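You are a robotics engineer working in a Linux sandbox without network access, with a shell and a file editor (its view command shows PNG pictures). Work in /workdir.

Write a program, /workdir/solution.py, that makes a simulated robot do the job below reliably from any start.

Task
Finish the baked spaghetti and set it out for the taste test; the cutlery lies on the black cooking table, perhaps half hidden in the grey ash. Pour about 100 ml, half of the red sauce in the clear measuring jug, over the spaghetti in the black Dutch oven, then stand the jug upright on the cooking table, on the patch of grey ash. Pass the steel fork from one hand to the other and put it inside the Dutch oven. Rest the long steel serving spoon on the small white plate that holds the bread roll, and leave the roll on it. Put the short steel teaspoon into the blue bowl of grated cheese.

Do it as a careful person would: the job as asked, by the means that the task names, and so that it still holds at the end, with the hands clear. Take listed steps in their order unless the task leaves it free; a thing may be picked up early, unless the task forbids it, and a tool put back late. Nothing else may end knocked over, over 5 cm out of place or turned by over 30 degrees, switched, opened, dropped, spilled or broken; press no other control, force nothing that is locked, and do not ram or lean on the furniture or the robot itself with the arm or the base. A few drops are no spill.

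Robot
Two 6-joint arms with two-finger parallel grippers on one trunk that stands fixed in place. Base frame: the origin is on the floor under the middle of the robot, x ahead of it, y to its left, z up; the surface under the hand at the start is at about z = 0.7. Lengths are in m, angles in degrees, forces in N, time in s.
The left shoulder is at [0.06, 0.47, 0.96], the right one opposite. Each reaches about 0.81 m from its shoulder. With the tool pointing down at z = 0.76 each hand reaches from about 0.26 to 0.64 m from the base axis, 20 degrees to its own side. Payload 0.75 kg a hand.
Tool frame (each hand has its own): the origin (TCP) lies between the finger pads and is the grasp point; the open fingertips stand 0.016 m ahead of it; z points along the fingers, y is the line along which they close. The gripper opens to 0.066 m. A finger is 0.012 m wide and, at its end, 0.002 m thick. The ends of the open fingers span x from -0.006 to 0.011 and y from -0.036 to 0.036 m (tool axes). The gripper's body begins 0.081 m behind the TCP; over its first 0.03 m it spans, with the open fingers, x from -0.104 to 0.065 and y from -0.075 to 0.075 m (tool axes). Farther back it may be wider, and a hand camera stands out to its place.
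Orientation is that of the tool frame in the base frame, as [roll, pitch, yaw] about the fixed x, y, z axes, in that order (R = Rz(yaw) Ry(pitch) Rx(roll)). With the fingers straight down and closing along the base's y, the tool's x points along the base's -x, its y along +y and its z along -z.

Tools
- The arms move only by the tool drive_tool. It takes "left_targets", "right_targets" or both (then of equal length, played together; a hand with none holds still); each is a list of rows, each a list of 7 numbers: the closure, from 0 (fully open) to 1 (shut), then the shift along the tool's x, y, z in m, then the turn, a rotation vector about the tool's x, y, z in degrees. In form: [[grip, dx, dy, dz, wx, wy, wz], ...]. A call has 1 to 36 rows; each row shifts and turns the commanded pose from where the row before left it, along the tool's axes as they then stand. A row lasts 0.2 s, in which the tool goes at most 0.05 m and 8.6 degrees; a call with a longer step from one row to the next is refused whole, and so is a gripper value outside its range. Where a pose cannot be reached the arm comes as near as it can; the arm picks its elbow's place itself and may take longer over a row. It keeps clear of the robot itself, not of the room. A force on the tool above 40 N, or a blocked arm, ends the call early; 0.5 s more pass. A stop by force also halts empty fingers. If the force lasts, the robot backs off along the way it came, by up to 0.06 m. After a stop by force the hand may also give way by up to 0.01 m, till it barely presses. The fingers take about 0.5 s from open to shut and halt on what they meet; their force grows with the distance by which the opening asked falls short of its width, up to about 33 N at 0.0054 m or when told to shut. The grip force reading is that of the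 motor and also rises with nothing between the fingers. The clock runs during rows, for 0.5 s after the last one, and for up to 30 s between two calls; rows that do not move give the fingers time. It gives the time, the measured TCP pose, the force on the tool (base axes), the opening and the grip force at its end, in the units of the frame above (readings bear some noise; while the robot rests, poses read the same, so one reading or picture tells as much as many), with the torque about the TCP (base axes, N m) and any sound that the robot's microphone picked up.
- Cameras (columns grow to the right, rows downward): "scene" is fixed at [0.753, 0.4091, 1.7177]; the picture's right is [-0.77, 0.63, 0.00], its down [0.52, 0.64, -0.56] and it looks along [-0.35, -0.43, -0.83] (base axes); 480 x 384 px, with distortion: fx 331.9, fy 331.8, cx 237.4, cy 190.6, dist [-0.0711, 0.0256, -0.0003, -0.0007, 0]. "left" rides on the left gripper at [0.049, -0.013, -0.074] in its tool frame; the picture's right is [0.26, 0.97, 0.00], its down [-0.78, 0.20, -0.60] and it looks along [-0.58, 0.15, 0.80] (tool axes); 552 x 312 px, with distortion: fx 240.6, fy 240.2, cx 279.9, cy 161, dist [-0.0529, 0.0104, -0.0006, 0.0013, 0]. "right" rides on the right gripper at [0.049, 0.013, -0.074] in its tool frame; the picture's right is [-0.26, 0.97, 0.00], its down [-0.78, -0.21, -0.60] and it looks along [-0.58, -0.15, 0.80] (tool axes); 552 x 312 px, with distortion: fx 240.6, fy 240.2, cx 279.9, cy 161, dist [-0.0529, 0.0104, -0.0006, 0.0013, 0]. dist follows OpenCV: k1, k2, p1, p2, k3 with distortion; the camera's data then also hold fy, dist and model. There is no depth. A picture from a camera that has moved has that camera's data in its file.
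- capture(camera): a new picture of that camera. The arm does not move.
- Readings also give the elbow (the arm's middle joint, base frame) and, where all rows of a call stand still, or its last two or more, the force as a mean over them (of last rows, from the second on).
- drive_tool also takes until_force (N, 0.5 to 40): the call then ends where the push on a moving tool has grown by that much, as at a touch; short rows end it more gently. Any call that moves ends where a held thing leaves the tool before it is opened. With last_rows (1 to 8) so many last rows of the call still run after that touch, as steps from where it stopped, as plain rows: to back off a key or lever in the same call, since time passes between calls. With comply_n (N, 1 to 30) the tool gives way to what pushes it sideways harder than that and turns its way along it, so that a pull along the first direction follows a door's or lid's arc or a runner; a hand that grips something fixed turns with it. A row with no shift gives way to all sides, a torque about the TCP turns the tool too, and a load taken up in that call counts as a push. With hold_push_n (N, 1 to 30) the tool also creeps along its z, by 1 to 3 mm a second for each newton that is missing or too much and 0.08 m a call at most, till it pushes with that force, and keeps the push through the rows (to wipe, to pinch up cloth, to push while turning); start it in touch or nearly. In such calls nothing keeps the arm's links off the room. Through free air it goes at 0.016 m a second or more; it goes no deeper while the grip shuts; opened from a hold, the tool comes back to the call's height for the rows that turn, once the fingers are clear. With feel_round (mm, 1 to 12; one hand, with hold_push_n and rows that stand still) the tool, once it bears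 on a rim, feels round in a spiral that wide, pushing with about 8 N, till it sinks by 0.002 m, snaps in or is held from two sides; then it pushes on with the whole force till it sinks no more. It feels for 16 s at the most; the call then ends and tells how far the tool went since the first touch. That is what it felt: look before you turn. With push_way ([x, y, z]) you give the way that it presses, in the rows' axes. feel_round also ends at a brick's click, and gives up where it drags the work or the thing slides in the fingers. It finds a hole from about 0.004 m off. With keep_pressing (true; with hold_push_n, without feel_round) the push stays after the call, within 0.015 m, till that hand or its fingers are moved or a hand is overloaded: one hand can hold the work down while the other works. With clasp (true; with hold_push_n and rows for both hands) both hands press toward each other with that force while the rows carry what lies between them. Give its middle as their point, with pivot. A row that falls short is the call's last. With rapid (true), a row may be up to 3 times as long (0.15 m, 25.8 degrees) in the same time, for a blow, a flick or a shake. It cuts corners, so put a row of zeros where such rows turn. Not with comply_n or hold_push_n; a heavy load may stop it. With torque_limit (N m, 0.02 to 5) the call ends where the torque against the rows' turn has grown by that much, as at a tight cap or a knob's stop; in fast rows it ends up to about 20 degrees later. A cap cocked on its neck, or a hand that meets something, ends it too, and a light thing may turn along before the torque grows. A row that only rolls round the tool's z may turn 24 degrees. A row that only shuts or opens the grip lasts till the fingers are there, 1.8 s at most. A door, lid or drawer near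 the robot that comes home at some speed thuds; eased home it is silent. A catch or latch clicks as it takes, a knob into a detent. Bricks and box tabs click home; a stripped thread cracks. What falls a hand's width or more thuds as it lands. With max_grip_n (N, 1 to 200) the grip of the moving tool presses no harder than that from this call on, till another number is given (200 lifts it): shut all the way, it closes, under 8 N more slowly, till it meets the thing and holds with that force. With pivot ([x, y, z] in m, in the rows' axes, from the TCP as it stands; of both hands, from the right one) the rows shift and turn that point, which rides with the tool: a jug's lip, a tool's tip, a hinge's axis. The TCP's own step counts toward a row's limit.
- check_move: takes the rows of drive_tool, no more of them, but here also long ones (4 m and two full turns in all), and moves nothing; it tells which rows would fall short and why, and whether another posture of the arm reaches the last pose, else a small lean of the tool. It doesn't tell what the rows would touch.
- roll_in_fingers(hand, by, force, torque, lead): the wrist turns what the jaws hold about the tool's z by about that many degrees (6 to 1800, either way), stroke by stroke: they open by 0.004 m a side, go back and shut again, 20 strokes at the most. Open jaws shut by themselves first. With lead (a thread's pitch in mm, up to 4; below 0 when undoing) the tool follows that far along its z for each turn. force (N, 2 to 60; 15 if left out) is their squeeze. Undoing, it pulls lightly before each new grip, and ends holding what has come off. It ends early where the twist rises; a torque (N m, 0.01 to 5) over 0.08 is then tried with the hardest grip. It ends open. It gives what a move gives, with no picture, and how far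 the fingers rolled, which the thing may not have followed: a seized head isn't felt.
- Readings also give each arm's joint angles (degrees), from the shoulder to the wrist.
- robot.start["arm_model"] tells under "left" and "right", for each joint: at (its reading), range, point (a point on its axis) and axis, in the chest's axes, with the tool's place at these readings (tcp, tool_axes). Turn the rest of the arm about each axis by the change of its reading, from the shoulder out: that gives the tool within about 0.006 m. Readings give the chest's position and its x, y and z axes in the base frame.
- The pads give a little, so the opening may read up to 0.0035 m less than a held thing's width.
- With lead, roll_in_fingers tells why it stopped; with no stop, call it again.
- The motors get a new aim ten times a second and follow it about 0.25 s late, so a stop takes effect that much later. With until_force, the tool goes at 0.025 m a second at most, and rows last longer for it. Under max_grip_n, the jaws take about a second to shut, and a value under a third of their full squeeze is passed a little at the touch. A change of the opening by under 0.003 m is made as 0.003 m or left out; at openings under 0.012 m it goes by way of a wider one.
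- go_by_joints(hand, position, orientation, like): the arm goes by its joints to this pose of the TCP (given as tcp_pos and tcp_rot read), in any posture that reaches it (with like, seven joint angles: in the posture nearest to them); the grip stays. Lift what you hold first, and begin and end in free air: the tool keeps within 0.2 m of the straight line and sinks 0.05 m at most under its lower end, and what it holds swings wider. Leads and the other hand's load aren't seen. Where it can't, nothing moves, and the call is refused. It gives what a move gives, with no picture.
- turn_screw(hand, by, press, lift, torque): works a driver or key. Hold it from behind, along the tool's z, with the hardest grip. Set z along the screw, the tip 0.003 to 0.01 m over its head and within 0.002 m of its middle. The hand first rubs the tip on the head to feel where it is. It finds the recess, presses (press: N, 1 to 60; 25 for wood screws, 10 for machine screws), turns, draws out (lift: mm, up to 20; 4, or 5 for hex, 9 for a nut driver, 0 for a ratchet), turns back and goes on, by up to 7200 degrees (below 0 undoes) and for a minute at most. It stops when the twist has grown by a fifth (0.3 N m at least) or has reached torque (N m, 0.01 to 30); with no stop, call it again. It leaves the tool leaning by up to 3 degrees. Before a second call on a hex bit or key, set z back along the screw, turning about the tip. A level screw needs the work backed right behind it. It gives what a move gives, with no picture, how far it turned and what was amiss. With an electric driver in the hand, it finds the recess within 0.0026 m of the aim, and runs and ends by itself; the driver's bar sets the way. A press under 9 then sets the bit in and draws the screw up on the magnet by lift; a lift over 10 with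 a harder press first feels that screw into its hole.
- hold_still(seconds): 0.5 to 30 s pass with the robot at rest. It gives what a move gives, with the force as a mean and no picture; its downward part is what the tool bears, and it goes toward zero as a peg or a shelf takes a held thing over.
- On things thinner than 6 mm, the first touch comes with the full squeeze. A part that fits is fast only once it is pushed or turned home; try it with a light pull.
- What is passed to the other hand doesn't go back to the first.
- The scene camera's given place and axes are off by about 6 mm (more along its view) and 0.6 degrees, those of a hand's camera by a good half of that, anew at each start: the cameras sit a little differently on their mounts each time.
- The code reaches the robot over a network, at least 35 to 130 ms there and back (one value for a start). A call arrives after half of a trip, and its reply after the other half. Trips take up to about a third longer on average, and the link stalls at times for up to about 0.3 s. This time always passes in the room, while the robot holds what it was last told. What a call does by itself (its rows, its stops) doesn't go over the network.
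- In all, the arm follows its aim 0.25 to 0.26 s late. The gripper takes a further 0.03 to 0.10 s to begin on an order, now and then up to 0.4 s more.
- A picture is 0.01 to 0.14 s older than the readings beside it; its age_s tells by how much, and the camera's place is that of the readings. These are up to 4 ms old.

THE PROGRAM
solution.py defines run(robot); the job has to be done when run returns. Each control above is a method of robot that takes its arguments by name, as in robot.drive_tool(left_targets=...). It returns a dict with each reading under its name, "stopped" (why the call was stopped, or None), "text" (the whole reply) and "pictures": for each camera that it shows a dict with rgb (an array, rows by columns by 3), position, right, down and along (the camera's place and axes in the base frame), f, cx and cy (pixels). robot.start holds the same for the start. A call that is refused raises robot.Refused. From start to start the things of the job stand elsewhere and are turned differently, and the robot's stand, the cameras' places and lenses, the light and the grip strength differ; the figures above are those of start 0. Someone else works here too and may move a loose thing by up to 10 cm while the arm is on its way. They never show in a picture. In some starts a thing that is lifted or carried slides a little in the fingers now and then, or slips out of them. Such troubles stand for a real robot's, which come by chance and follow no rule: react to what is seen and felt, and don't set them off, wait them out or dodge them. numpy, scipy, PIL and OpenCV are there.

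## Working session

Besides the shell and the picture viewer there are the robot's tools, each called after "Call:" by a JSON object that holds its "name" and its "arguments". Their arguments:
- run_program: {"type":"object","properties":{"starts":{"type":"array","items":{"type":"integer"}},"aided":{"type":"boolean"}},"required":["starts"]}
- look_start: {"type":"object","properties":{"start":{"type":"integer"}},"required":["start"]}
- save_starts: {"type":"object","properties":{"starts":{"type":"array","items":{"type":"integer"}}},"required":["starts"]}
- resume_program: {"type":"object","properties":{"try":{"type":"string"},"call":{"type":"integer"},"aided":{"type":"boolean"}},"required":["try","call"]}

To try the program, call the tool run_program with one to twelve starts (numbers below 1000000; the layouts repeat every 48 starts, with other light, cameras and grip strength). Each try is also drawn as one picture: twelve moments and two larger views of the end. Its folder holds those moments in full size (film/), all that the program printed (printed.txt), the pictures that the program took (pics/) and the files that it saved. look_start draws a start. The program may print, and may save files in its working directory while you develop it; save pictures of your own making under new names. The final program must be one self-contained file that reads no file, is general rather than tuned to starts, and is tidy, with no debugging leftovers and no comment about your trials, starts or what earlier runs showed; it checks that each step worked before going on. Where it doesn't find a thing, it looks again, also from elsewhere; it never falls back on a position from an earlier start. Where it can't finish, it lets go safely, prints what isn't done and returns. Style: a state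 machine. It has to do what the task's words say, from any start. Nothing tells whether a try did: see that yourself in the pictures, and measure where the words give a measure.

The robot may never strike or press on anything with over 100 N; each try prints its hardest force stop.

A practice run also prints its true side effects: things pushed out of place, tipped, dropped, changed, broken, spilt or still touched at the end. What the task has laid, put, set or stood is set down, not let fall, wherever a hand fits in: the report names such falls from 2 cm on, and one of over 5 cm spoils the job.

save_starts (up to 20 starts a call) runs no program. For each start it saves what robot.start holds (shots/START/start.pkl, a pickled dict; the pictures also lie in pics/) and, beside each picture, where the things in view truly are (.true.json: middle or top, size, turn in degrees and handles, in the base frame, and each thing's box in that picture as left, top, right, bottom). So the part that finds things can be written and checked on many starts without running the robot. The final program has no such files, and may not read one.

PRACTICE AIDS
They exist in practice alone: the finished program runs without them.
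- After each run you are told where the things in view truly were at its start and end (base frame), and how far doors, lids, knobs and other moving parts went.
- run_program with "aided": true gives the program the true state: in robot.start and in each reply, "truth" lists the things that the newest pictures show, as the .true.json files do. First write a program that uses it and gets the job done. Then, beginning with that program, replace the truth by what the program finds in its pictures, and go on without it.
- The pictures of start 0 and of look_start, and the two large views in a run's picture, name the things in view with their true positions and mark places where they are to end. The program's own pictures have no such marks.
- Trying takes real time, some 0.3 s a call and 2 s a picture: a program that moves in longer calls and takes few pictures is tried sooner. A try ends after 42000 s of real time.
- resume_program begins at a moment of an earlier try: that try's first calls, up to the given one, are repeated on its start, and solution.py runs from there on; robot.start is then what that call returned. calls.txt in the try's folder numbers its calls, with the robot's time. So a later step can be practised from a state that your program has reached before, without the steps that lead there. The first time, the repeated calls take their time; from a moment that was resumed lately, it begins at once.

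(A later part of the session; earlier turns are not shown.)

```bash
cd /workdir && cat src/d_things.py | head -260
```

```text
# ------------------------------------------------------------------ things

PORTION = 100.0
JUG_FOOT, SAUCE_BOTTOM, SAUCE_FLARE = 0.049, 0.0048, 0.052


def sauce_radius(z):
    return JUG_FOOT + SAUCE_FLARE * z


def resampled(curve, step):
    """Evenly spaced points along a polyline, and its directions there."""
    curve = np.asarray(curve, float)
    along = np.r_[0, np.cumsum(np.linalg.norm(np.diff(curve, axis=0), axis=1))]
    marks = np.linspace(0, along[-1], max(int(along[-1] / step), 1) + 1)
    ends = np.stack([np.interp(marks, along, part) for part in curve.T], -1)
    return (ends[1:] + ends[:-1]) / 2, unit(np.diff(ends, axis=0))


def ring(radius, z, count=72):
    return heading(np.linspace(0, 360, count + 1)) * np.reshape(radius, (-1, 1)) + UP * z


def turned_surface(profile, step=0.007):
    """Points on the surface that a profile of (radius, height) sweeps round the z axis."""
    samples = np.vstack([profile[:1], resampled(profile, step)[0], profile[-1:]])
    return np.vstack([ring(r, z, int(2 * np.pi * r / step) + 1) for r, z in samples])


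def thinned(points, spacing):
    """Some of the points, the outermost first, such that none is farther than `spacing` from them."""
    kept, gaps = [], np.linalg.norm(points - points.mean(0), axis=1) + 1
    while gaps.max() > spacing:
        kept.append(points[gaps.argmax()])
        gaps = np.minimum(gaps, np.linalg.norm(points - kept[-1], axis=1))
    return np.array(kept)


class Shape:
    """A thing's form in its own frame, whose origin is on the table under it.

    `curves` show as edges in pictures, `patches` are points of known colour and `surface` serves to
    keep clear of the thing. `usual` is the evidence that pictures give of it. A round thing has a `radius`;
    one whose turn can be seen has a `lever`.
    """

    def __init__(self, curves, surface, usual, patches=(), radius=0.0, lever=0.0, step=0.006):
        parts = [resampled(curve, step) for curve in curves]
        self.outline, self.tangents = (np.vstack(part) for part in zip(*parts))
        self.surface, self.usual, self.patches, self.radius, self.lever = surface, usual, patches, radius, lever
        self.rough = thinned(surface, 3 * step)
        self.height = surface[:, 2].max()


class Cutlery(Shape):
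    """A piece of cutlery, from its stations (x towards the head, half width, height of its edge)."""

    def __init__(self, stations, usual, extra=()):
        self.stations = np.array(stations)
        sides = [self.stations * [1, side, 1] for side in (1, -1)]
        edge = np.vstack([resampled(self.stations, 0.005)[0], self.stations[[0, -1]]])
        surface = np.vstack([edge * [1, share, 1] for share in (-1, 0, 1)])
        super().__init__(sides + list(extra), surface, usual, lever=self.stations[-1, 0], step=0.004)

    def at(self, x):
        """The point of the middle line at x."""
        return np.stack([x, np.zeros_like(x), np.interp(x, self.stations[:, 0], self.stations[:, 2])], -1)


def spoon_bowl(first, last, half_width, low, high):
    a = np.radians(np.linspace(12, 180, 12))
    share = (1 - np.cos(a)) / 2
    return np.c_[first + (last - first) * share, half_width * np.sin(a) * (1 + 0.1 * np.cos(a)), low + (high - low) * share].tolist()


def jug_shape(volume):
    """The jug with so many ml of sauce, its handle along x."""
    level = SAUCE_BOTTOM + volume * 1e-6 / (np.pi * sauce_radius(0.015) ** 2)
    rim = ring(0.0595 + 0.012 * np.exp(-((np.linspace(0, 360, 145) - 180) / 17) ** 2), 0.145, 144)
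    bar = np.array([[0.060, 0, 0.134], [0.085, 0, 0.134], [0.096, 0, 0.128], [0.099, 0, 0.115], [0.099, 0, 0.040]])
    sides = [bar + [0, y, 0] for y in (-0.01, 0.01)]
    surface = np.vstack([turned_surface([(JUG_FOOT, 0), (0.060, 0.145)]), rim] + [resampled(side, 0.005)[0] for side in sides])
    patches = [("sauce", np.vstack([ring(0.02, level, 6), ring(0.04, level, 12)]), 1.0)]
    return Shape([rim, ring(sauce_radius(level), level)] + sides, surface, 0.63, patches, radius=0.06, lever=0.1, step=0.005)


def table_shape():
    """The left end of the table, from its near left corner."""
    def border(inset):
        return np.array([[inset, -0.42, 0], [inset, -inset, 0], [TABLE_DEPTH - 0.03, -inset, 0]])

    patches = [("slate", resampled(border(inset), 0.02)[0], weight) for inset, weight in ((0.018, 1.0), (-0.012, -1.0))]
    return Shape([border(0.0), border(0.005)], border(0.0), 0.85, patches, lever=0.4, step=0.015)


def finger_shape():
    """The edges of the open fingers that a hand's camera sees, in the tool frame."""
    edges = np.array([[[0.007, 0.004, TIP], [0.0153, 0.0164, -0.02]], [[0.007, 0, TIP], [-0.0021, 0, TIP]],
                      [[-0.0021, 0, TIP], [-0.0183, 0.0043, -0.03]]]) + [0, FULL_OPENING / 2, 0]
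    edges = np.vstack([edges, edges * [1, -1, 1]])
    return Shape(edges, edges.reshape(-1, 3), 0.8, step=0.0012)


SHAPES = {
    "fingers": finger_shape(),
    "table": table_shape(),
    "jug": jug_shape(2 * PORTION),
    "oven": Shape([ring(0.161, 0.153), ring(0.143, 0.09)],
                  turned_surface([(0.15, 0), (0.165, 0.11), (0.192, 0.135), (0.165, 0.155), (0.146, 0.155), (0.14, 0.115),
                                  (0.115, 0.115), (0.10, 0.088), (0.0, 0.098)], 0.009), 0.7,
                  [("pale", np.vstack([ring(0.06, 0.09, 8), ring(0.13, 0.09, 24)]), 2.0), ("pale", ring(0.153, 0.15, 24), -2.0)],
                  0.163, step=0.012),
    "plate": Shape([ring(0.080, 0.019)], turned_surface([(0.045, 0.009), (0.080, 0.019)], 0.005), 1.5,
                   [("bread", ring(0.015, 0.04, 8), 0.6), ("pale", ring(0.068, 0.017, 16), 1.0), ("pale", ring(0.092, 0.02, 16), -0.5)], 0.08),
    "roll": Shape([ring(0.044, 0.024)], turned_surface([(0.037, 0.012), (0.039, 0.022), (0.035, 0.034), (0.024, 0.046), (0.0, 0.053)], 0.005), 0.7,
                  [("bread", ring(0.034, 0.03, 16), 1.5), ("bread", ring(0.056, 0.035, 16), -1.5)], 0.045),
    "bowl": Shape([ring(0.0525, 0.055)], turned_surface([(0.035, 0.0), (0.046, 0.025), (0.0525, 0.056), (0.042, 0.033), (0.0, 0.033)], 0.005), 0.8,
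                  [("blue", ring(0.047, 0.05, 16), 1.0), ("cheese", ring(0.015, 0.025, 8), 0.7)], 0.0525),
    "serving spoon": Cutlery([[-0.134, 0.002, 0.002], [-0.128, 0.009, 0.002], [-0.08, 0.0078, 0.004], [-0.03, 0.006, 0.011],
                              [0.015, 0.0037, 0.017], [0.044, 0.004, 0.018]] + spoon_bowl(0.052, 0.134, 0.0288, 0.016, 0.018), 0.8),
    "fork": Cutlery([[-0.0975, 0.002, 0.002], [-0.093, 0.0052, 0.002], [-0.04, 0.0045, 0.0065], [0.002, 0.0027, 0.011],
                     [0.014, 0.003, 0.012], [0.035, 0.0104, 0.008], [0.048, 0.0125, 0.006], [0.07, 0.012, 0.009],
                     [0.0975, 0.0105, 0.019]], 0.7,
                    [[[0.05, y, 0.006], [0.07, y, 0.009], [0.0975, y, 0.019]] for y in (-0.0065, 0, 0.0065)]),
    "teaspoon": Cutlery([[-0.07, 0.001, 0.001], [-0.066, 0.0045, 0.001], [-0.045, 0.0038, 0.003], [0.005, 0.0019, 0.0105],
                         [0.021, 0.0022, 0.0125]] + spoon_bowl(0.026, 0.069, 0.0145, 0.011, 0.011), 0.6),
}
CUTLERY = ("fork", "serving spoon", "teaspoon")
FORK_HANDLE = Cutlery([[-0.0975, 0.002, 0.002], [-0.093, 0.0052, 0.002], [-0.045, 0.0046, 0.006]], 0.7)
FORK_TINES = Shape([[[0.05, side * y, 0.006], [0.066, side * y, 0.008], [0.08, side * y, 0.012]]
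                    for y in (0.0015, 0.005, 0.008, 0.012) for side in (-1, 1)], SHAPES["fork"].surface, 1.0, step=0.003)
FORK_ON_ITS_FACE = turn("x", 180) @ shift(0, 0, -0.0125)


class Thing:
    """A thing of the job. `pose` is None until it is found; while it is held, `grip` is the tool's pose in its frame.
    `misses` counts the grasps that failed in a row, and `absences` the searches.
    It is `done` once it has been put at its place, and `checked` once it has been seen there."""

    def __init__(self, name):
        self.name, self.shape = name, SHAPES[name]
        self.pose = self.grip = self.last_seen = None
        self.strength, self.misses, self.absences = 1.0, 0, 0
        self.done = self.checked = False

    @property
    def centre(self):
        return self.pose[:3, 3]

    @property
    def standing(self):
        """Whether it rests at a known place."""
        return self.pose is not None and self.grip is None

    @property
    def lost(self):
        return self.absences > 1

    def points(self):
        return carry(self.pose, self.shape.surface)

    def forget(self):
        self.last_seen, self.pose, self.done = self.centre, None, False

    @contextlib.contextmanager
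    def supposed_at(self, pose):
        """Lets a plan take the thing to be somewhere else, or nowhere."""
        real = self.pose
        self.pose = pose
        try:
            yield
        finally:
            self.pose = real


def lying(x, y, yaw):
    """Poses of things that stand or lie on the table."""
    return shift(x, y, TABLE_Z) @ turn("z", yaw)


class Grips:
    """Ways to take a thing: poses of the tool in its frame, their costs, the fingers' opening on the way in
    and on the way out, and the least and the greatest opening while they hold it."""

    def __init__(self, poses, costs, opening, release, widths):
        self.poses, self.costs = poses, costs + np.zeros(len(poses))
        self.opening, self.release, self.widths = opening, release, widths

    def priced(self, costs):
        """Those of the grips that have a finite cost."""
        return Grips(self.poses[np.isfinite(costs)], costs[np.isfinite(costs)], self.opening, self.release, self.widths)


def edge_grips(name, places, leans=(-35, -18, 0, 18, 35)):
    """From above on the edges of a handle, leaning along it, the fingertips clear of the table.
    The first of the places is the best; farther from its point of balance a piece may swing in the fingers."""
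    x, lean, flip = combinations(places, leans, (0, 180))
    spots, angle = SHAPES[name].at(x), np.radians(np.abs(lean))
    depth = np.minimum((spots[:, 2] - 0.002 - 0.005 * np.sin(angle)) / np.cos(angle), 0.009)
    poses = shift(spots) @ turn("y", 180 + lean) @ turn("z", flip) @ shift(-PAD, 0, depth - TIP)
    return Grips(poses, np.abs(x - places[0]) / 0.02 + (lean / 35) ** 2 + (0.009 - depth) / 0.004, 0.028, 0.018, (EMPTY_OPENING, 0.016))


def back_grips():
    """From the back on the edges of the fork's handle, to take it from the other hand."""
    x, lean, flip = combinations((-0.042, -0.052, -0.062), (-25, -6, 15), (0, 180))
    poses = shift(SHAPES["fork"].at(x)) @ turn("y", lean) @ turn("z", flip) @ shift(-PAD, 0, 0.012 - TIP)
    return Grips(poses, np.abs(x + 0.042) / 0.02 + ((lean + 6) / 25) ** 2, 0.044, 0.022, (0.003, 0.016))


def wall_grips():
    """On the jug's wall, away from the handle and the spout."""
    side, angle, flip = combinations((-1, 1), np.arange(35, 146, 15), (-90, 90))
    poses = turn("z", side * angle) @ shift(0.0585, 0, 0.145) @ turn("y", 5) @ turn("x", 180) @ turn("z", flip) @ shift(-PAD, 0, 0.022)
    return Grips(poses, 0.0, 0.036, 0.020, (0.001, 0.007))


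# For pouring, one finger lies on the handle's bar and the other inside the wall, so that the jug cannot swing.
POURING_GRIPS = Grips(shift(0.0775, 0, 0.108) @ turn("x", 180) @ turn("z", [-90, 90]) @ shift(-PAD, 0, 0),
                      [0.0, 1.0], FULL_OPENING, 0.064, (0.042, 0.054))
PASSING_GRIPS = back_grips()
GRIPS = {
    "jug": wall_grips(),
    "serving spoon": edge_grips("serving spoon", (0.026, 0.036, 0.012, 0.0)),
    "fork": edge_grips("fork", (0.004, -0.008, -0.02), (-18, 0, 18, 35)),
    "teaspoon": edge_grips("teaspoon", (0.006, -0.004, -0.014)),
}


def fork_in_oven():
    """Across the middle of the food: on its face, as the second hand holds it, or else on its back."""
    yaw, along = combinations(np.arange(0, 360, 20), (0.0, 0.012))
    places = turn("z", yaw) @ shift(along, 0, 0.098)
    return np.concatenate([places @ turn("y", 4) @ FORK_ON_ITS_FACE, places[along == 0]])


def spoon_on_plate():
    """On a chord of the plate, its narrow neck beside the roll; from there it is slid farther in."""
    yaw, side = combinations(np.arange(0, 360, 15), (-1, 1))
    return turn("z", yaw) @ shift(-0.020, side * 0.057, 0.014) @ turn("y", -3)


def teaspoon_in_bowl():
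    """Head down on the cheese, its handle over the rim."""
    yaw, pitch = combinations(np.arange(0, 360, 15), (24, 30))
    return turn("z", yaw) @ shift(0.006, 0, 0.031) @ turn("y", pitch) @ shift(-0.047, 0, 0)


# What each piece of cutlery goes to, and its possible poses in that thing's frame.
HOMES = {"fork": ("oven", fork_in_oven()), "serving spoon": ("plate", spoon_on_plate()), "teaspoon": ("bowl", teaspoon_in_bowl())}
```

```bash
cd /workdir && cat src/g_watch.py; ls runs | tail -14; cat dev/rl.py dev/t30.py
```

```text
# ------------------------------------------------------------------ looking

class Lookout:
    """Moves the arms about, takes pictures and keeps the room's record up to date."""

    NEAR_CORNER, FAR_CORNER = np.array([0.21, -0.58]), np.array([0.68, 0.46])
    SLANTS = (0, 12, 24, 36, 48)
    LEAST_SIGHT = 0.2
    # The least evidence that a thing lies where it was let go.
    AT_REST = {"jug": 0.5, "fork": 0.5, "serving spoon": 0.8, "teaspoon": 0.9}

    def __init__(self, robot):
        self.robot = robot
        self.left, self.right = self.arms = [Arm(robot, name) for name in ("left", "right")]
        self.room = Planner(self.arms)
        self.things = self.room.things
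        self.map = TableMap(self.arms)
        self.views = []
        self.scene = View(robot.start["pictures"]["scene"])
        self.ash = None

    def go(self, arm, *goals):
        """Moves an arm to the first of the goals to which there is a free way."""
        for goal in goals:
            path = self.room.route(arm, goal)
            if path is not None:
                arm.follow(path, 0.7 if arm.held else 1.0)
                return
        raise Setback(f"the {arm.name} arm has no free way")

    def park(self, arm):
        """Takes an arm out of the way, high over its own side."""
        rest = shift(0.28, arm.shoulder[1], 1.12) @ turn("y", 180)
        if arm.held:
            rest = rest @ turn("z", np.clip(arm.joints(arm.read)[5], -120, 120))
        if apart(arm.pose, rest)[0] > 0.04:
            self.go(arm, rest)

    def snap(self, arm):
        """Takes a picture with a hand's camera and finds from where it was taken."""
        view = View(self.robot.capture(camera=arm.name)["pictures"][arm.name], arm)
        view = view.without([cloud for hand in self.arms if hand.held
                             for cloud in hulls(hand.held, hand.pose @ inverse(hand.held.grip))])
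        self.map.add(view, [cloud for thing in self.things.values() if thing.standing and thing.shape.radius
                            for cloud in hulls(thing, thing.pose)])
        return view

    def look(self, arm, points, distance, earlier):
        """Takes a picture of the points from a direction in which the earlier views have not seen them."""
        if not arm.held:
            arm.asked_opening = FULL_OPENING
        self.park(self.room.other(arm))
        for farther in (0, 0.08, 0.16):
            poses = self.room.outlooks(arm, points, distance + farther, self.SLANTS, earlier)
            if len(poses):
                self.go(arm, *poses[:12])
                return self.snap(arm)
        raise Setback(f"the {arm.name} hand finds no place to look from")

    def looker(self, spot):
        """The arm that is to look at a spot: the nearer one, unless the jug fills its camera's view."""
        arm = self.left if spot[1] > 0.04 else self.right
        return self.room.other(arm) if arm.held is self.things["jug"] else arm

    def look_at(self, shape, pose, earlier):
        """Takes a close picture of a thing."""
        points = carry(pose, shape.outline)
        distance = 0.1 + 1.1 * np.linalg.norm(points - points.mean(0), axis=1).max()
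        return self.look(self.looker(pose[:3, 3]), points[::len(points) // 24 + 1], max(distance, 0.2), earlier)

    def look_over(self, low, high, level, count, earlier=()):
        """Adds pictures of a part of the table to the views."""
        points = level_grid(low, high, 0.04, level).reshape(-1, 3)
        arm = self.looker(points.mean(0))
        for k in range(count):
            self.views.append(self.look(arm, points, 0.36 if k < 3 else 0.3, [*self.views, *earlier]))

    def survey(self):
        """Looks over the whole table, and finds the missing things and the loose cutlery on it."""
        for arm in self.arms if self.views else ():
            self.park(arm)
        wanted = [thing for thing in self.things.values() if thing.pose is None or thing in self.room.loose_pieces()]
        for thing in wanted:
            thing.pose = thing.last_seen = None
        earlier, self.views = self.views[-8:], []
        self.look_over((0.24, 0.02), (0.66, 0.44), 0.705, 6, earlier)
        self.look_over((0.24, -0.14), (0.62, 0.16), 0.74, 3, earlier)
        self.look_over((0.26, -0.52), (0.62, -0.16), 0.83, 2, earlier)
        if not self.room.table.standing:
            self.calibrate()
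            self.find(self.room.table)
        for thing in wanted:
            self.find(thing)
        if self.ash is None:
            self.ash = ash_spots(self.cleared(self.views), self.room.table.pose)

    def seek(self, things):
        """Looks for things round the places where they were last."""
        self.views, middle = [], np.inf
        for thing in things:
            spot, thing.last_seen = np.clip(thing.last_seen[:2], self.NEAR_CORNER + 0.09, self.FAR_CORNER - 0.09), None
            if np.linalg.norm(spot - middle) > 0.06:
                middle = spot
                self.look_over(spot - 0.14, spot + 0.15, TABLE_Z + thing.shape.height / 2, 3)
            self.find(thing)

    def calibrate(self):
        """Finds where each hand's camera truly sits, by where it sees the open fingers, and corrects the views."""
        for arm in self.arms:
            own = [view for view in self.views if view.arm is arm]
            arm.remount(finger_offset(own))
            for view in own:
                view.place(difference(view.tool, view.pose @ inverse(arm.mount)))
        self.map.adjust()
        for view in self.views:
            if not view.located:
                view.place(view.basis @ view.arm.error_weights)

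    def cleared(self, views, thing=None):
        """The views with only the bare table and the given thing left in them."""
        clouds = [cloud for other in self.things.values() if other.standing and other is not thing for cloud in hulls(other, other.pose)]
        return [view.without(clouds, self.room.table.pose) for view in views]

    def search(self, thing):
        """A thing's most likely pose, the evidence for it, and whether it clearly beats all other poses."""
        shape, views, distinct = thing.shape, [view.downward() for view in self.views], True
        if thing.name == "table":
            pose = find_by_colour(views, shape, (0.17, 0.30), (0.36, 0.52))
        elif thing.name == "oven":
            pose = find_by_colour(views, shape, self.NEAR_CORNER, self.FAR_CORNER)
        elif thing.name in CUTLERY:
            views = self.cleared(views, thing)
            pose, distinct = find_by_edges(views, shape, EdgeStack(views, *self.room.worktop))
        else:
            oven = self.things["oven"]
            views = [view.without(hulls(oven, oven.pose)) for view in views]
            pose = find_by_colour(views, shape, *self.room.worktop)
            if thing.name == "jug":
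                pose, distinct = find_handle(views, shape, pose)
        strength, sight = evidence(views, shape, pose)
        return pose, strength * (sight > 1.2), distinct

    def find(self, thing):
        """Finds a thing in the pictures, and looks more closely as long as they leave a doubt.
        A piece of cutlery that is not found does not keep the other things from being sought."""
        for looks in range(5):
            if looks:
                self.views.append(self.look_at(thing.shape, pose, self.views))
            pose, strength, distinct = self.search(thing)
            share = exposed(self.views, thing.shape, pose) if thing.name in CUTLERY else 1.0
            if strength > share * (0.7 - 0.05 * looks) and (distinct or looks > 2):
                thing.pose, thing.strength, thing.absences = pose, min(strength, 1.0), 0
                return
        if thing.name not in CUTLERY:
            raise Setback(f"the {thing.name} was not found")
        thing.absences += 1
        print(f"The {thing.name} was not found on the table.")

    def confirm(self, thing, views):
        """Sharpens a thing's pose with fresh pictures. The last of them must not show that it has gone."""
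        if thing.name in CUTLERY:
            views = self.cleared(views, thing)
        shape, last = thing.shape, views[-1:]
        pose = refine(last, shape, thing.pose, 0.01)
        here, sight = evidence(last, shape, pose)
        there, _ = evidence(last, shape, rival(*last, shape, pose), max(sight, 0.3))
        if sight > self.LEAST_SIGHT and (here < 0.3 * thing.strength or there > (1.1 + 0.2 * len(views)) * here):
            raise Setback(f"the {thing.name} is not where it was", thing)
        thing.pose = refine(views, shape, thing.pose, 0.01 / len(views))

    def follow_oven(self):
        """Checks the oven's place with the scene camera; a hand that is over it sees too little of it."""
        oven, view = self.things["oven"], View(self.robot.capture(camera="scene")["pictures"]["scene"])
        before, now = (find_by_colour([v], oven.shape, oven.centre[:2] - 0.13, oven.centre[:2] + 0.13) for v in (self.scene, view))
        if evidence([view], oven.shape, now)[0] > 0.8 and apart(now, np.array([before, oven.pose]))[0].min() > 0.032:
            self.scene, oven.pose = view, now
            raise Setback("the oven has been moved")

    def verify(self, thing):
        """Checks in pictures that a thing is where a hand has just let it go."""
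        arm = min(self.arms, key=lambda arm: apart(arm.pose, thing.pose)[0])
        views, spread = [], (0.008, 0.008, 0.007, 8, 5, 8) if thing.name in CUTLERY else (0.006, 0.006, 0.002, 0, 0, 5)
        shape = FORK_TINES if thing.name == "fork" else thing.shape
        for looks in range(3):
            views.append(self.look_at(shape, thing.pose, views) if looks else self.snap(arm))
            pose = refine_freely(views[-1:], shape, thing.pose, thing.pose @ shift(shape.outline.mean(0)), spread)
            strength, sight = evidence(views[-1:], shape, pose)
            if sight > 0.3 and strength > self.AT_REST[thing.name]:
                thing.checked = True
                return
        thing.absences += 1
        raise Setback(f"the {thing.name} is not seen where it was put", thing)
030_start98
030_start99
031_start104
031_start105
031_start107
031_start108
031_start109
031_start113
031_start119
031_start76
031_start87
031_start90
031_start95
031_start96
from lib import *
class Run:
    """a logged run of dev/dbg.py"""
    def __init__(s,run):
        s.log=load_log(run);s.rb=FakeRobot(s.log[0][2]);s.marks=[(k,r['tag']) for k,(n,a,r) in enumerate(s.log) if n=='mark']
    def find(s,tag,n=0): return [k for k,t in s.marks if t==tag][n]
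    def arms(s,k):
        arms=[Arm(s.rb,n) for n in('left','right')]
        m=[r for n,a,r in s.log[:k+1] if n=='mark'][-1];rd=[r for n,a,r in s.log[:k+1] if 'left_tcp_pos' in r][-1]
        for a,mo,w in zip(arms,m['mount'],m['w']): a.note(rd);a.mount=mo;a.error_weights=w;a.mask_margin=7
        return arms,m
    def room(s,k):
        arms,m=s.arms(k);P=Planner(arms);P.table.pose=m['table']
        for n,(p,g,d) in m['things'].items(): t=P.things[n];t.pose,t.grip,t.done=p,g,d
        for a,h in zip(arms,m['held']):
            if h: a.held=P.things[h];a.grips=GRIPS[h]
        P.ash=m['ash'];return P
    def view(s,k):
        n,a,r=s.log[k];cam=a['camera']
        if cam=='scene': v=View(r['pictures'][cam])
        else:
            arm=Arm(s.rb,cam);arm.note([r for n,a,r in s.log[:k+1] if 'left_tcp_pos' in r][-1]);e,loc,arm.mount,arm.mask_margin,held=r['placed']
            if held: arm.held=Thing(held[0]);arm.held.grip=held[1]
            v=View(r['pictures'][cam],arm);v.place(e);v.located=loc;v.held=held
        v.k=k;v.name=cam;v.truth={t['name']:t for t in r.get('truth') or []};return v
    def snaps(s,a=0,b=None): return [k for k in range(a,b or len(s.log)) if s.log[k][0]=='capture']
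    def views(s,a=0,b=None): return [s.view(k) for k in s.snaps(a,b)]
    def show(s,a,b,names=()):
        for k in range(a,min(b,len(s.log))):
            n,arg,r=s.log[k]
            if n=='mark': print(k,r['tag']);continue
            t=' '.join(f"{t['name'][:7]}{np.round(np.array(t['centre'])*1e3).astype(int)}t{t.get('tilt')}y{t.get('yaw')}" for t in r.get('truth') or [] if t['name'] in names)
            if n=='capture': print(k,'cap',arg['camera'][0],int(r.get('placed',(0,0))[1]),t);continue
            h='left' if 'left_targets' in arg or arg.get('hand')=='left' else 'right'
            print(k,n[:4],h[0],len(arg.get(h+'_targets',[])),np.round(np.array(r[h+'_tcp_pos'])*1e3).astype(int),np.round(r[h+'_force']).astype(int),r[h+'_gripper_width'],r['stopped'] or '',r['text'].split('sound')[1][:60] if 'sound' in r['text'] else '')
from lib import *
import json
def world(n):
    st=pickle.load(open(f'shots/{n}/start.pkl','rb'));T={}
    for f in sorted(glob.glob(f'shots/{n}/pics/*.true.json')):
        j=json.load(open(f));j=j if isinstance(j,list) else next(v for v in j.values() if isinstance(v,list))
        for t in j: T.setdefault(t['name'],t)
    rb=FakeRobot(st);arms=[Arm(rb,k) for k in('left','right')]
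    for a in arms: a.read=shift(.28,a.shoulder[1],1.12)@turn('y',180)
    P=Planner(arms)
    if 'cooking table coal spot' in T: sp=np.array(T['cooking table coal spot']['top'])
    else: sp=np.array(T['bread plate']['centre'])+[-.08,.18,0]
    P.table.pose=lying(sp[0]-.2,sp[1]+.23,0)
    NM={'oven':'dutch oven','plate':'bread plate','roll':'bread plate','bowl':'parmesan bowl'}
    for k in P.things:
        t=T.get(NM.get(k,k))
        if k=='jug':
            j=T['measuring jug'];c=np.array(j['centre']);h=unit((np.array(j['handles'][0])-c)*[1,1,0]);ax=c-.015*h;P.things[k].pose=lying(ax[0],ax[1],bearing(h))
        elif t: P.things[k].pose=lying(t['centre'][0],t['centre'][1],t['yaw'] if k in CUTLERY else 0)
        elif k=='plate' or k=='roll': P.things[k].pose=lying(sp[0]+.08,sp[1]-.18,0)
        else: print(n,'no',k);P.things[k].done=True
    for t in [P.table,*P.things.values()]:
        if t.pose is not None and NOISE: t.pose=shift(*rng.normal(0,NOISE,2),0)@t.pose@turn('z',rng.normal(0,NOISE*300*(t.name!='table')))
    if os.environ.get('MOVE'):
        t=P.things[list(CUTLERY)[rng.integers(3)]];poses,_,_=P.places(t,level_grid(t.centre[:2]-.08,t.centre[:2]+.08,.02,.7).reshape(-1,3));poses=poses[apart(poses,t.pose)[1]<50]
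        if len(poses): t.pose=poses[rng.integers(len(poses))]
    g=level_grid(sp[:2]-.15,sp[:2]+.15,.015,.7).reshape(-1,3);d=np.linalg.norm(g[:,:2]-sp[:2]-[-.01,.02],axis=1);cov=np.clip(.5+(.105-d)/.09,0,1)
    g,cov=g[cov>.5],cov[cov>.5];P.ash=(g,(1-cov)/.035+(np.linalg.norm(g-cov@g/cov.sum(),axis=1)/.04)**2);P.spot=sp;return P,g,cov
def plan(n):
    t0=time.time();P,spots,cov=world(n);L,R=P.arms;J=P.things['jug'];s=f'{n:2d}'
    def stop(th,takers,tag):
        nonlocal s
        goals,costs=P.stopovers(th,takers);m=P.best_move(th,P.arms,GRIPS[th.name],goals,costs)
        if m is None: s+=f' {tag}:NONE';return False
        s+=f' {tag}:{m.arm.name[0]}{m.cost:.0f}';th.pose=m.goal;th.grip=None;m.arm.held=None;return True
    def room():
        nonlocal s
        for it in range(5):
            places,aside=P.ash_plan(P.ash)
            if not aside: s+=f' [{places[1].min():.0f}]';return places
            th,m=aside;s+=f' as-{th.name[:3]}:{m.arm.name[0]}{m.cost:.0f}';th.pose=m.goal
        s+=' LOOP';return places
    places=room()
    G=P.pouring_grips();m=P.best_pick(J,{R:G})
    if m is None: stop(J,{R:G},'prejug');m=P.best_pick(J,{R:G})
    if m is None: return s+' NOPOUR'
    s+=f" pour{m.cost:.0f}";J.grip=m.grip;R.held=J;R.grips=G;t1=time.time()
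    t2=time.time();SG=P.standing_grips(*places) if hasattr(P,'standing_grips') else GRIPS['jug'];s+=f' sg{len(SG.costs)}:{time.time()-t2:.1f}s'
    if not len(SG.costs): s+=' replan';P.margin/=2;places=room();SG=P.standing_grips(*places)
    if not stop(J,{L:SG},'mid'): return s
    s+=f' e{R.joints(raised(J.pose@m.grip,.07))[2]:.0f}'
    m=P.best_move(J,[L],GRIPS['jug'],*places,P.loose_pieces())
    if m is None: s+=' REPLAN';places=room();m=P.best_move(J,[L],GRIPS['jug'],*places,P.loose_pieces())
    if m is None: return s+' NOASH'
    s+=f' e{L.joints(raised(J.pose@m.grip,.07))[2]:.0f}/{L.joints(raised(m.goal@m.grip,.07))[2]:.0f}'
    J.pose=m.goal;s+=f" ash{m.cost:.0f} d{np.linalg.norm((J.centre-P.spot)[:2])*1e3:.0f}"
    F=P.things['fork']
    if not F.done:
        m=P.best_pick(F,P.takers(F))
        if m is None: return s+' NOFORK'
        F.grip=m.grip;L.held=F;h=P.handover();s+=f' fork{m.cost:.0f}'+(f'h{h.cost:.0f}' if h else ' NOHAND');L.held=None;F.grip=None;F.pose=None
    for k in ('serving spoon','teaspoon'):
        th=P.things[k]
        if th.done: continue
        m=P.best_move(th,P.arms,GRIPS[k],*P.homes(th))
        if m is None: stop(th,P.takers(th),'via');m=P.best_move(th,P.arms,GRIPS[k],*P.homes(th))
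        if m is None: s+=f' NO {k}';continue
        s+=f' {k[:3]}:{m.arm.name[0]}{m.cost:.0f}';th.pose=m.goal
    return s+f' {t1-t0:.0f}+{time.time()-t1:.0f}s'
NOISE=float(os.environ.get('NOISE',0));rng=np.random.default_rng(int(os.environ.get('SEED',0)))
if __name__=='__main__':
    for n in map(int,sys.argv[1:]): print(plan(n),flush=True)
```

```bash
cd /workdir && cat src/c_arm.py; cat dev/dbg.py dev/nopour.py
```

```text
# ------------------------------------------------------------------ arms

class Setback(Exception):
    """A step did not go as planned. `thing` is a thing that is no longer where it was taken to be,
    and `blocked` an arm that has met something unforeseen."""

    def __init__(self, message, thing=None, blocked=None):
        super().__init__(message)
        self.thing, self.blocked = thing, blocked


FULL_OPENING, EMPTY_OPENING = 0.066, 0.0004
TIP, CAMERA = 0.016, (0.047, 0.0, -0.096)
# Cross sections of a finger: tool z, least and greatest tool x, inner and outer face beyond half the opening.
FINGER = np.array([[TIP, -0.002, 0.007, 0.0, 0.004], [-0.030, -0.0183, 0.018, 0.0043, 0.024],
                   [-0.050, -0.025, 0.026, 0.006, 0.038], [-0.081, -0.020, 0.024, 0.006, 0.036]])
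PAD = 0.0025
# The gripper's body, cameras and wrist as balls: tool x, y, z and radius.
PALM = np.array([[x, y, -0.099, 0.019] for x in (-0.01, 0.01) for y in np.linspace(-0.058, 0.058, 7)]
                + [[-0.080, 0, -0.108, 0.031], [-0.045, 0, -0.110, 0.022]]
                + [[CAMERA[0], y, CAMERA[2], 0.019] for y in (-0.012, 0.012)] + [[0, 0, z, 0.038] for z in (-0.135, -0.165, -0.195)])


def finger_section(z):
    return [np.interp(-z, -FINGER[:, 0], FINGER[:, k]) for k in range(1, 5)]


def hand_balls(opening):
    balls = []
    for z in (0.013, 0.007, 0.0, -0.008, -0.018, -0.030, -0.045, -0.062):
        low, high, inner, outer = finger_section(z)
        radius = max((outer - inner) / 2, 0.003)
        balls += [[x, side * (opening + inner + outer) / 2, z, radius]
                  for x in (low + radius * 0.8, high - radius * 0.8) for side in (-1, 1)]
    return np.vstack([balls, PALM])


class Arm:
    """One arm. Poses given to it are true poses of the TCP; it converts them to its own readings."""

    ELBOW = np.array([0.06, 0.0, 0.3])
    FOREARM, HAND = 0.3, 0.1997
    LOWEST = np.array([-170, -95, 30, -160, 14, -169.0])
    HIGHEST = np.array([170, 67, 168, 160, 118, 169.0])
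    SAG = np.array([0, 0.9, 0.25, 0, 0, 0])
    FRICTION = np.array([0.18, 0.8, 0.45, 0.25, 0.25, 0.25])
    TOUCH = 14.0

    def __init__(self, robot, name):
        self.robot, self.name = robot, name
        start = robot.start
        self.shoulder = np.array(start["arm_model"][name]["point"][1]) + start["chest position"]
        self.note(start)
        self.command = self.read.copy()
        self.asked_opening = FULL_OPENING
        self.lag = np.c_[self.SAG, self.FRICTION]
        self.lag_spread = np.eye(2) * (0.3 * self.FRICTION[:, None, None]) ** 2
        self.error_weights = np.zeros(self.error_basis(self.read).shape[-1])
        self.held = self.grips = None
        self.mask_margin = 21
        self.camera = View(start["pictures"][name])
        self.mount = inverse(self.read) @ self.camera.pose

    def note(self, reply):
        R = Rotation.from_euler("xyz", reply[self.name + "_tcp_rot"], degrees=True).as_matrix()
        self.read = make_pose(R, reply[self.name + "_tcp_pos"])
        self.opening = reply[self.name + "_gripper_width"]
        self.reply = reply

    # kinematics

    def frames(self, q):
        """The frames of the six joints and of the TCP."""
        q = np.moveaxis(np.asarray(q), -1, 0)
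        waist = shift(self.shoulder) @ turn("z", q[0])
        upper = waist @ turn("y", q[1])
        fore = upper @ shift(self.ELBOW) @ turn("y", q[2])
        roll = fore @ shift(0, 0, self.FOREARM) @ turn("z", q[3])
        wrist = roll @ turn("y", q[4])
        hand = wrist @ turn("z", q[5])
        return waist, upper, fore, roll, wrist, hand, hand @ shift(0, 0, self.HAND)

    def forward(self, q):
        return self.frames(q)[-1]

    def joints(self, T):
        """Joint angles with the elbow up and the wrist bent down; the arm is stretched where T is too far."""
        wrist = T[..., :3, 3] - self.HAND * T[..., :3, 2] - self.shoulder
        upper, offset = np.linalg.norm(self.ELBOW), np.degrees(np.arctan2(self.ELBOW[0], self.ELBOW[2]))
        span = np.linalg.norm(wrist, axis=-1)

        def arccos(x):
            return np.degrees(np.arccos(np.clip(x, -1, 1)))

        waist = bearing(wrist)
        elbow = arccos((span ** 2 - upper ** 2 - self.FOREARM ** 2) / (2 * upper * self.FOREARM)) + offset
        lift = arccos(wrist[..., 2] / span) - arccos((span ** 2 + upper ** 2 - self.FOREARM ** 2) / (2 * upper * span)) - offset
        M = turn("y", -lift - elbow) @ turn("z", -waist) @ T
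        twist = np.degrees(np.arctan2(M[..., 2, 1], -M[..., 2, 0]))
        return np.stack([waist, lift, elbow, bearing(M[..., :3, 2]), arccos(M[..., 2, 2]), twist], -1)

    def leeway(self, q):
        """Degrees left to the nearest joint limit."""
        return np.minimum(q - self.LOWEST, self.HIGHEST - q).min(-1)

    def reach(self, T):
        """The leeway of the joints at true poses."""
        leeway = self.leeway(self.joints(T))
        close = np.abs(leeway) < 20
        leeway[close] = self.leeway(self.joints(self.as_read(T[close])))
        return leeway

    def strain(self, T):
        """A cost for a nearly stretched arm, whose joints' friction reads as a large force."""
        return np.maximum(52 - self.joints(T)[..., 2], 0) / 5

    def error_basis(self, T):
        """The ways in which the true pose may differ from a read one, each scaled to its usual size:
        joint offsets, sag of the joints, a misplaced base and a misplaced camera."""
        frames = self.frames(self.joints(T))
        tcp = T[..., :3, 3]
        columns = []

        def swing(axis, pivot, degrees):
            axis = np.broadcast_to(axis, tcp.shape) * np.radians(degrees)
            columns.append(np.concatenate([np.cross(axis, tcp - pivot), axis], -1))

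        def slide(axis, metres):
            columns.append(np.concatenate([np.broadcast_to(axis, tcp.shape) * metres, 0 * tcp], -1))

        weight_at = tcp - 0.1 * T[..., :3, 2]
        for frame, along, offset, sag in zip(frames, (2, 1, 1, 2, 1, 2), (1.5, 1.5, 1.5, 3, 2, 2.5), (0, 1, 2, 8, 8, 0)):
            axis, pivot = frame[..., :3, along], frame[..., :3, 3]
            swing(axis, pivot, offset)
            if sag:
                swing(axis, pivot, sag * (np.cross(weight_at - pivot, -UP) * axis).sum(-1, keepdims=True))
        for k in range(3):
            slide(np.eye(3)[k], 0.007)
            swing(np.eye(3)[k], self.shoulder, 1.2)
            slide(T[..., :3, k], 0.004)
            swing(T[..., :3, k], tcp, 1.0)
        return np.stack(columns, -1)

    def as_true(self, T):
        return nudged(T, self.error_basis(T) @ self.error_weights)

    def as_read(self, T):
        read = T
        for _ in range(2):
            read = nudged(T, -self.error_basis(read) @ self.error_weights)
        return read

    @property
    def pose(self):
        return self.as_true(self.read)

    @property
    def load(self):
        """Points on the held thing, in the tool frame."""
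        return carry(inverse(self.held.grip), self.held.shape.rough) if self.held else None

    def balls(self, T, opening=None, load=None):
        """Centres and radii of balls that cover the arm, the hand and a load (points in the tool frame)."""
        hand = hand_balls(max(self.opening, self.asked_opening) if opening is None else opening)
        if load is not None:
            hand = np.vstack([hand, np.c_[load, np.full(len(load), 0.002)]])
        frames = self.frames(self.joints(T))
        elbow, wrist = frames[2][..., None, :3, 3], frames[3][..., None, :3, 3]
        forearm = elbow + np.linspace(0, 0.87, 8)[:, None] * (wrist - elbow)
        return np.concatenate([carry(T, hand[:, :3]), forearm], -2), np.r_[hand[:, 3], [0.034] * 8]

    def open_view(self):
        """Where the hand's camera sees past the fingers and the cutlery in them (1) and where not (0)."""
        clouds = hulls(self.held, inverse(self.held.grip)) if self.held and self.held.name in CUTLERY else []
        sections = [(z, *finger_section(z)) for z in np.linspace(TIP, -0.064, 17)]
        for side in (-1, 1):
            slices = [[[x, side * (self.opening / 2 + y), z] for x in (low, high) for y in (inner, outer)]
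                      for z, low, high, inner, outer in sections]
            clouds += [near + far for near, far in zip(slices, slices[1:])]
        mask = self.camera.past(carry(inverse(self.mount), cloud) for cloud in clouds)
        return cv2.erode(mask, np.ones((self.mask_margin,) * 2)).astype(np.float32)

    def remount(self, offset):
        """Corrects the camera's place, given by how much the fingers seem to be off theirs."""
        self.mount = shift(-offset) @ self.mount
        self.mask_margin = 7

    # motion

    def take_command(self):
        """Makes the pose at which the arm stands its commanded pose."""
        pose = self.forward(self.joints(self.read) - self.lag[:, 0])
        angles = Rotation.from_matrix(pose[:3, :3]).as_euler("xyz", degrees=True)
        try:
            self.note(self.robot.go_by_joints(hand=self.name, position=pose[:3, 3].tolist(), orientation=angles.tolist(),
                                              like=self.reply[self.name + "_joint angles"]))
            self.command = pose
        except self.robot.Refused:
            self.command = self.read.copy()

    def send(self, commands):
        """Drives through commanded poses, one to a row."""
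        for first in range(0, len(commands), 36):
            poses = np.concatenate([[self.command], commands[first:first + 36]])
            steps = inverse(poses[:-1]) @ poses[1:]
            turns = Rotation.from_matrix(steps[:, :3, :3]).as_rotvec(degrees=True)
            rows = np.c_[np.full(len(steps), 1 - self.asked_opening / FULL_OPENING), steps[:, :3, 3], turns]
            reply = self.robot.drive_tool(**{self.name + "_targets": rows.tolist()})
            self.note(reply)
            self.command = poses[-1]
            stopped, short = reply["stopped"], "out of reach" in reply["text"]
            if stopped or short:
                self.take_command()
            if stopped:
                self.check_hold()
                raise Setback(f"the {self.name} arm was {stopped}", blocked=self)
            if short:
                raise Setback(f"the {self.name} arm fell short")

    def follow(self, path, pace=1.0, free=True):
        """Moves along true poses at a share of full pace, with a lead against the joints' sag and friction.
        Free moves, which touch nothing, serve to learn both."""
        now = self.joints(self.read)
        q = self.joints(self.as_read(path))
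        if self.leeway(q[1:]).min() < min(self.leeway(now), 0) - 4:
            raise Setback(f"the {self.name} arm cannot reach there")
        q += np.linspace(1, 0, len(q))[:, None] ** 4 * wrap(now - q[0])
        poses = self.forward(q)
        distance, angle = apart(poses[:-1], poses[1:])
        effort = np.maximum(np.maximum(distance / 0.04, angle / 7.2), np.abs(np.diff(q, axis=0)).max(1) / 11.0)
        effort = np.r_[0, np.cumsum(effort / pace + 1e-9)]
        count = int(np.ceil(effort[-1])) + 2
        speed = np.minimum(np.minimum(np.arange(count) + 1, count - np.arange(count)), 3)
        times = np.cumsum(speed) / speed.sum() * effort[-1]
        q = np.stack([np.interp(times, effort, q[:, k]) for k in range(6)], -1)

        sag, friction = self.lag.T
        lead = np.clip((self.joints(self.command) - now + sag) / friction, -1, 1)
        commands, last = [self.command], now
        for row in q:
            lead, last = np.clip(lead + (row - last) / 0.06, -1, 1), row
            aim = self.forward(row - sag + lead * friction)
            distance, angle = apart(commands[-1], aim)
            parts = int(max(distance / 0.046, angle / 8.0)) + 1
            commands += list(nudged(commands[-1], np.outer(np.arange(1, parts + 1) / parts, difference(commands[-1], aim))))
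        self.send(np.array(commands[1:]))
        if free:
            self.learn_lag(self.joints(self.read) - q[-1], lead, np.abs(q[-1] - now)[1:].max())

    def learn_lag(self, miss, lead, travel):
        """One step of a Kalman filter for each joint's sag and friction; both change with the posture."""
        drift = self.FRICTION * (0.08 + 0.008 * min(travel, 40))
        spread = self.lag_spread + np.eye(2) * drift[:, None, None] ** 2
        effect = np.c_[np.ones(6), -lead]
        shared = (spread @ effect[..., None])[..., 0]
        noise = 0.08 ** 2 + ((1 - np.abs(lead)) * self.FRICTION) ** 2
        gain = shared / ((effect * shared).sum(1) + noise)[:, None]
        self.lag += gain * np.clip(miss, -1.5, 1.5)[:, None]
        self.lag[:, 1] = np.clip(self.lag[:, 1], 0.2 * self.FRICTION, 3 * self.FRICTION)
        self.lag_spread = spread - gain[:, :, None] * shared[:, None]

    def settle(self, goal, within):
        """Corrects the pose until the TCP is near the goal. Returns False if something holds the hand up above it."""
        for _ in range(4):
            distance, angle = apart(self.pose, goal)
            if distance < within and angle < within * 700:
                break
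            self.follow(line(self.pose, goal), 0.3)
            if self.pose[2, 3] > goal[2, 3] + within and self.reply[self.name + "_force"][2] > self.TOUCH:
                return False
        return True

    def set_opening(self, opening):
        self.asked_opening = opening
        self.send(self.command[None])

    def wait(self, seconds):
        self.note(self.robot.hold_still(seconds=seconds))

    def check_hold(self):
        """Checks by the fingers' opening that what the hand holds is still between them."""
        thing = self.held
        if thing and self.opening < EMPTY_OPENING:
            thing.pose = self.pose @ inverse(thing.grip)
            self.held, thing.grip, self.asked_opening = None, None, self.grips.release
            raise Setback(f"the {thing.name} has slipped out of the {self.name} hand", thing)


import time,traceback
def run(robot):
    robot=Rec(robot);job=Job(robot);W=job.hands;robot.marks=[];t0=time.time()
    def mark(tag):
        robot.log.append(('mark',{},dict(tag=tag,things={k:(None if t.pose is None else t.pose.copy(),None if t.grip is None else t.grip.copy(),t.done) for k,t in W.things.items()},
            held=[a.held and a.held.name for a in W.arms],pose=[a.pose for a in W.arms],mount=[a.mount for a in W.arms],w=[a.error_weights for a in W.arms],table=W.room.table.pose,ash=W.ash,sauce=W.sauce,
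            lag=[a.lag.copy() for a in W.arms],strength={k:t.strength for k,t in W.things.items()})))
    def hook(o,n):
        f=getattr(o,n)
        def g(*a,**k):
            mark('>'+n)
            r=f(*a,**k);mark('<'+n);return r
        setattr(o,n,g)
    for s in State:
        if s.value: hook(job,s.value)
    for n in ('take','put','grasp','let_go','verify','confirm','follow_oven'): hook(W,n)
    snap=W.snap
    def snap2(arm):
        v=snap(arm);robot.log[-1][2]['placed']=(v.error.copy(),v.located,arm.mount.copy(),arm.mask_margin,arm.held and (arm.held.name,arm.held.grip.copy()));return v
    W.snap=snap2
    try: job.run()
    except Exception: print(traceback.format_exc()[-900:])
    finally:
        print(' '.join(''.join(w[:2] for w in r['tag'][1:].split('_')) for n,a,r in robot.log if n=='mark' and r['tag'][0]=='>' and r['tag'][1:] in [s.value for s in State]),f'left {W.sauce:.0f} keep {job.sauce_to_keep or 0:.0f} real {time.time()-t0:.0f}')
        robot.save()
def _fake(self,amount):
    self.hands.sauce-=amount
Pouring.pour_off=_fake
```

```bash
cd /workdir && for s in 95 90 108; do echo == $s; cut -c1-170 runs/031_start$s/printed.txt | tail -32; done
```

```text
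== 95
LAY_CUTLERY: the serving spoon is not where it was
LAY_CUTLERY: there is no way to move the serving spoon
LAY_CUTLERY: there is no way to move the serving spoon
LAY_CUTLERY: there is no way to move the serving spoon
LAY_CUTLERY: there is no way to move the serving spoon
LAY_CUTLERY: there is no way to move the serving spoon
LAY_CUTLERY: there is no way to move the serving spoon
LAY_CUTLERY: there is no way to move the serving spoon
LAY_CUTLERY: there is no way to move the serving spoon
LAY_CUTLERY: there is no way to move the serving spoon
LAY_CUTLERY: there is no way to move the serving spoon
Not done: placing the serving spoon, placing the teaspoon
su maro maro taju po stju stju ch tafo pafo lacu ch lacu re se lacu re lacu re lacu re lacu re lacu re lacu re lacu re lacu re lacu re lacu re fi left 110 keep 108 real 6
== 90
MAKE_ROOM: the left hand did not get hold of the serving spoon
MAKE_ROOM: the serving spoon is not where it was
MAKE_ROOM: the serving spoon has slipped out of the left hand
STAND_JUG: the jug has slipped out of the left hand
LAY_CUTLERY: the serving spoon is not where it was
LAY_CUTLERY: there is no way to move the serving spoon
LAY_CUTLERY: there is no way to move the serving spoon
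LAY_CUTLERY: there is no way to move the serving spoon
LAY_CUTLERY: there is no way to move the serving spoon
LAY_CUTLERY: there is no way to move the serving spoon
LAY_CUTLERY: there is no way to move the serving spoon
LAY_CUTLERY: there is no way to move the serving spoon
LAY_CUTLERY: there is no way to move the serving spoon
Not done: placing the serving spoon, placing the teaspoon
su maro re maro re se maro re se maro maro taju po stju stju re se stju ch tafo pafo lacu ch lacu re se lacu re lacu re lacu re lacu re lacu re lacu re lacu re lacu fi le
== 108
TAKE_FORK: the left arm was stopped in row 1 (left hand): the force on the tool passed its limit at 47 N (the readings are from after the stop); the commanded pose is now
The job is done.
su maro maro maro taju po stju stju ch tafo re se tafo pafo lacu ch lacu ch lacu ch fi left 112 keep 110 real 749
```

```bash
cd /workdir && ls runs/031_start95 runs/031_start95/film | head -40
```

```text
runs/031_start95:
calls.txt
film
film.png
log.pkl
pics
printed.txt
solution.py

runs/031_start95/film:
00_0s.png
01_20s.png
02_43s.png
03_67s.png
04_102s.png
05_126s.png
06_144s.png
07_171s.png
08_202s.png
09_230s.png
10_267s.png
11_316s.png
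```

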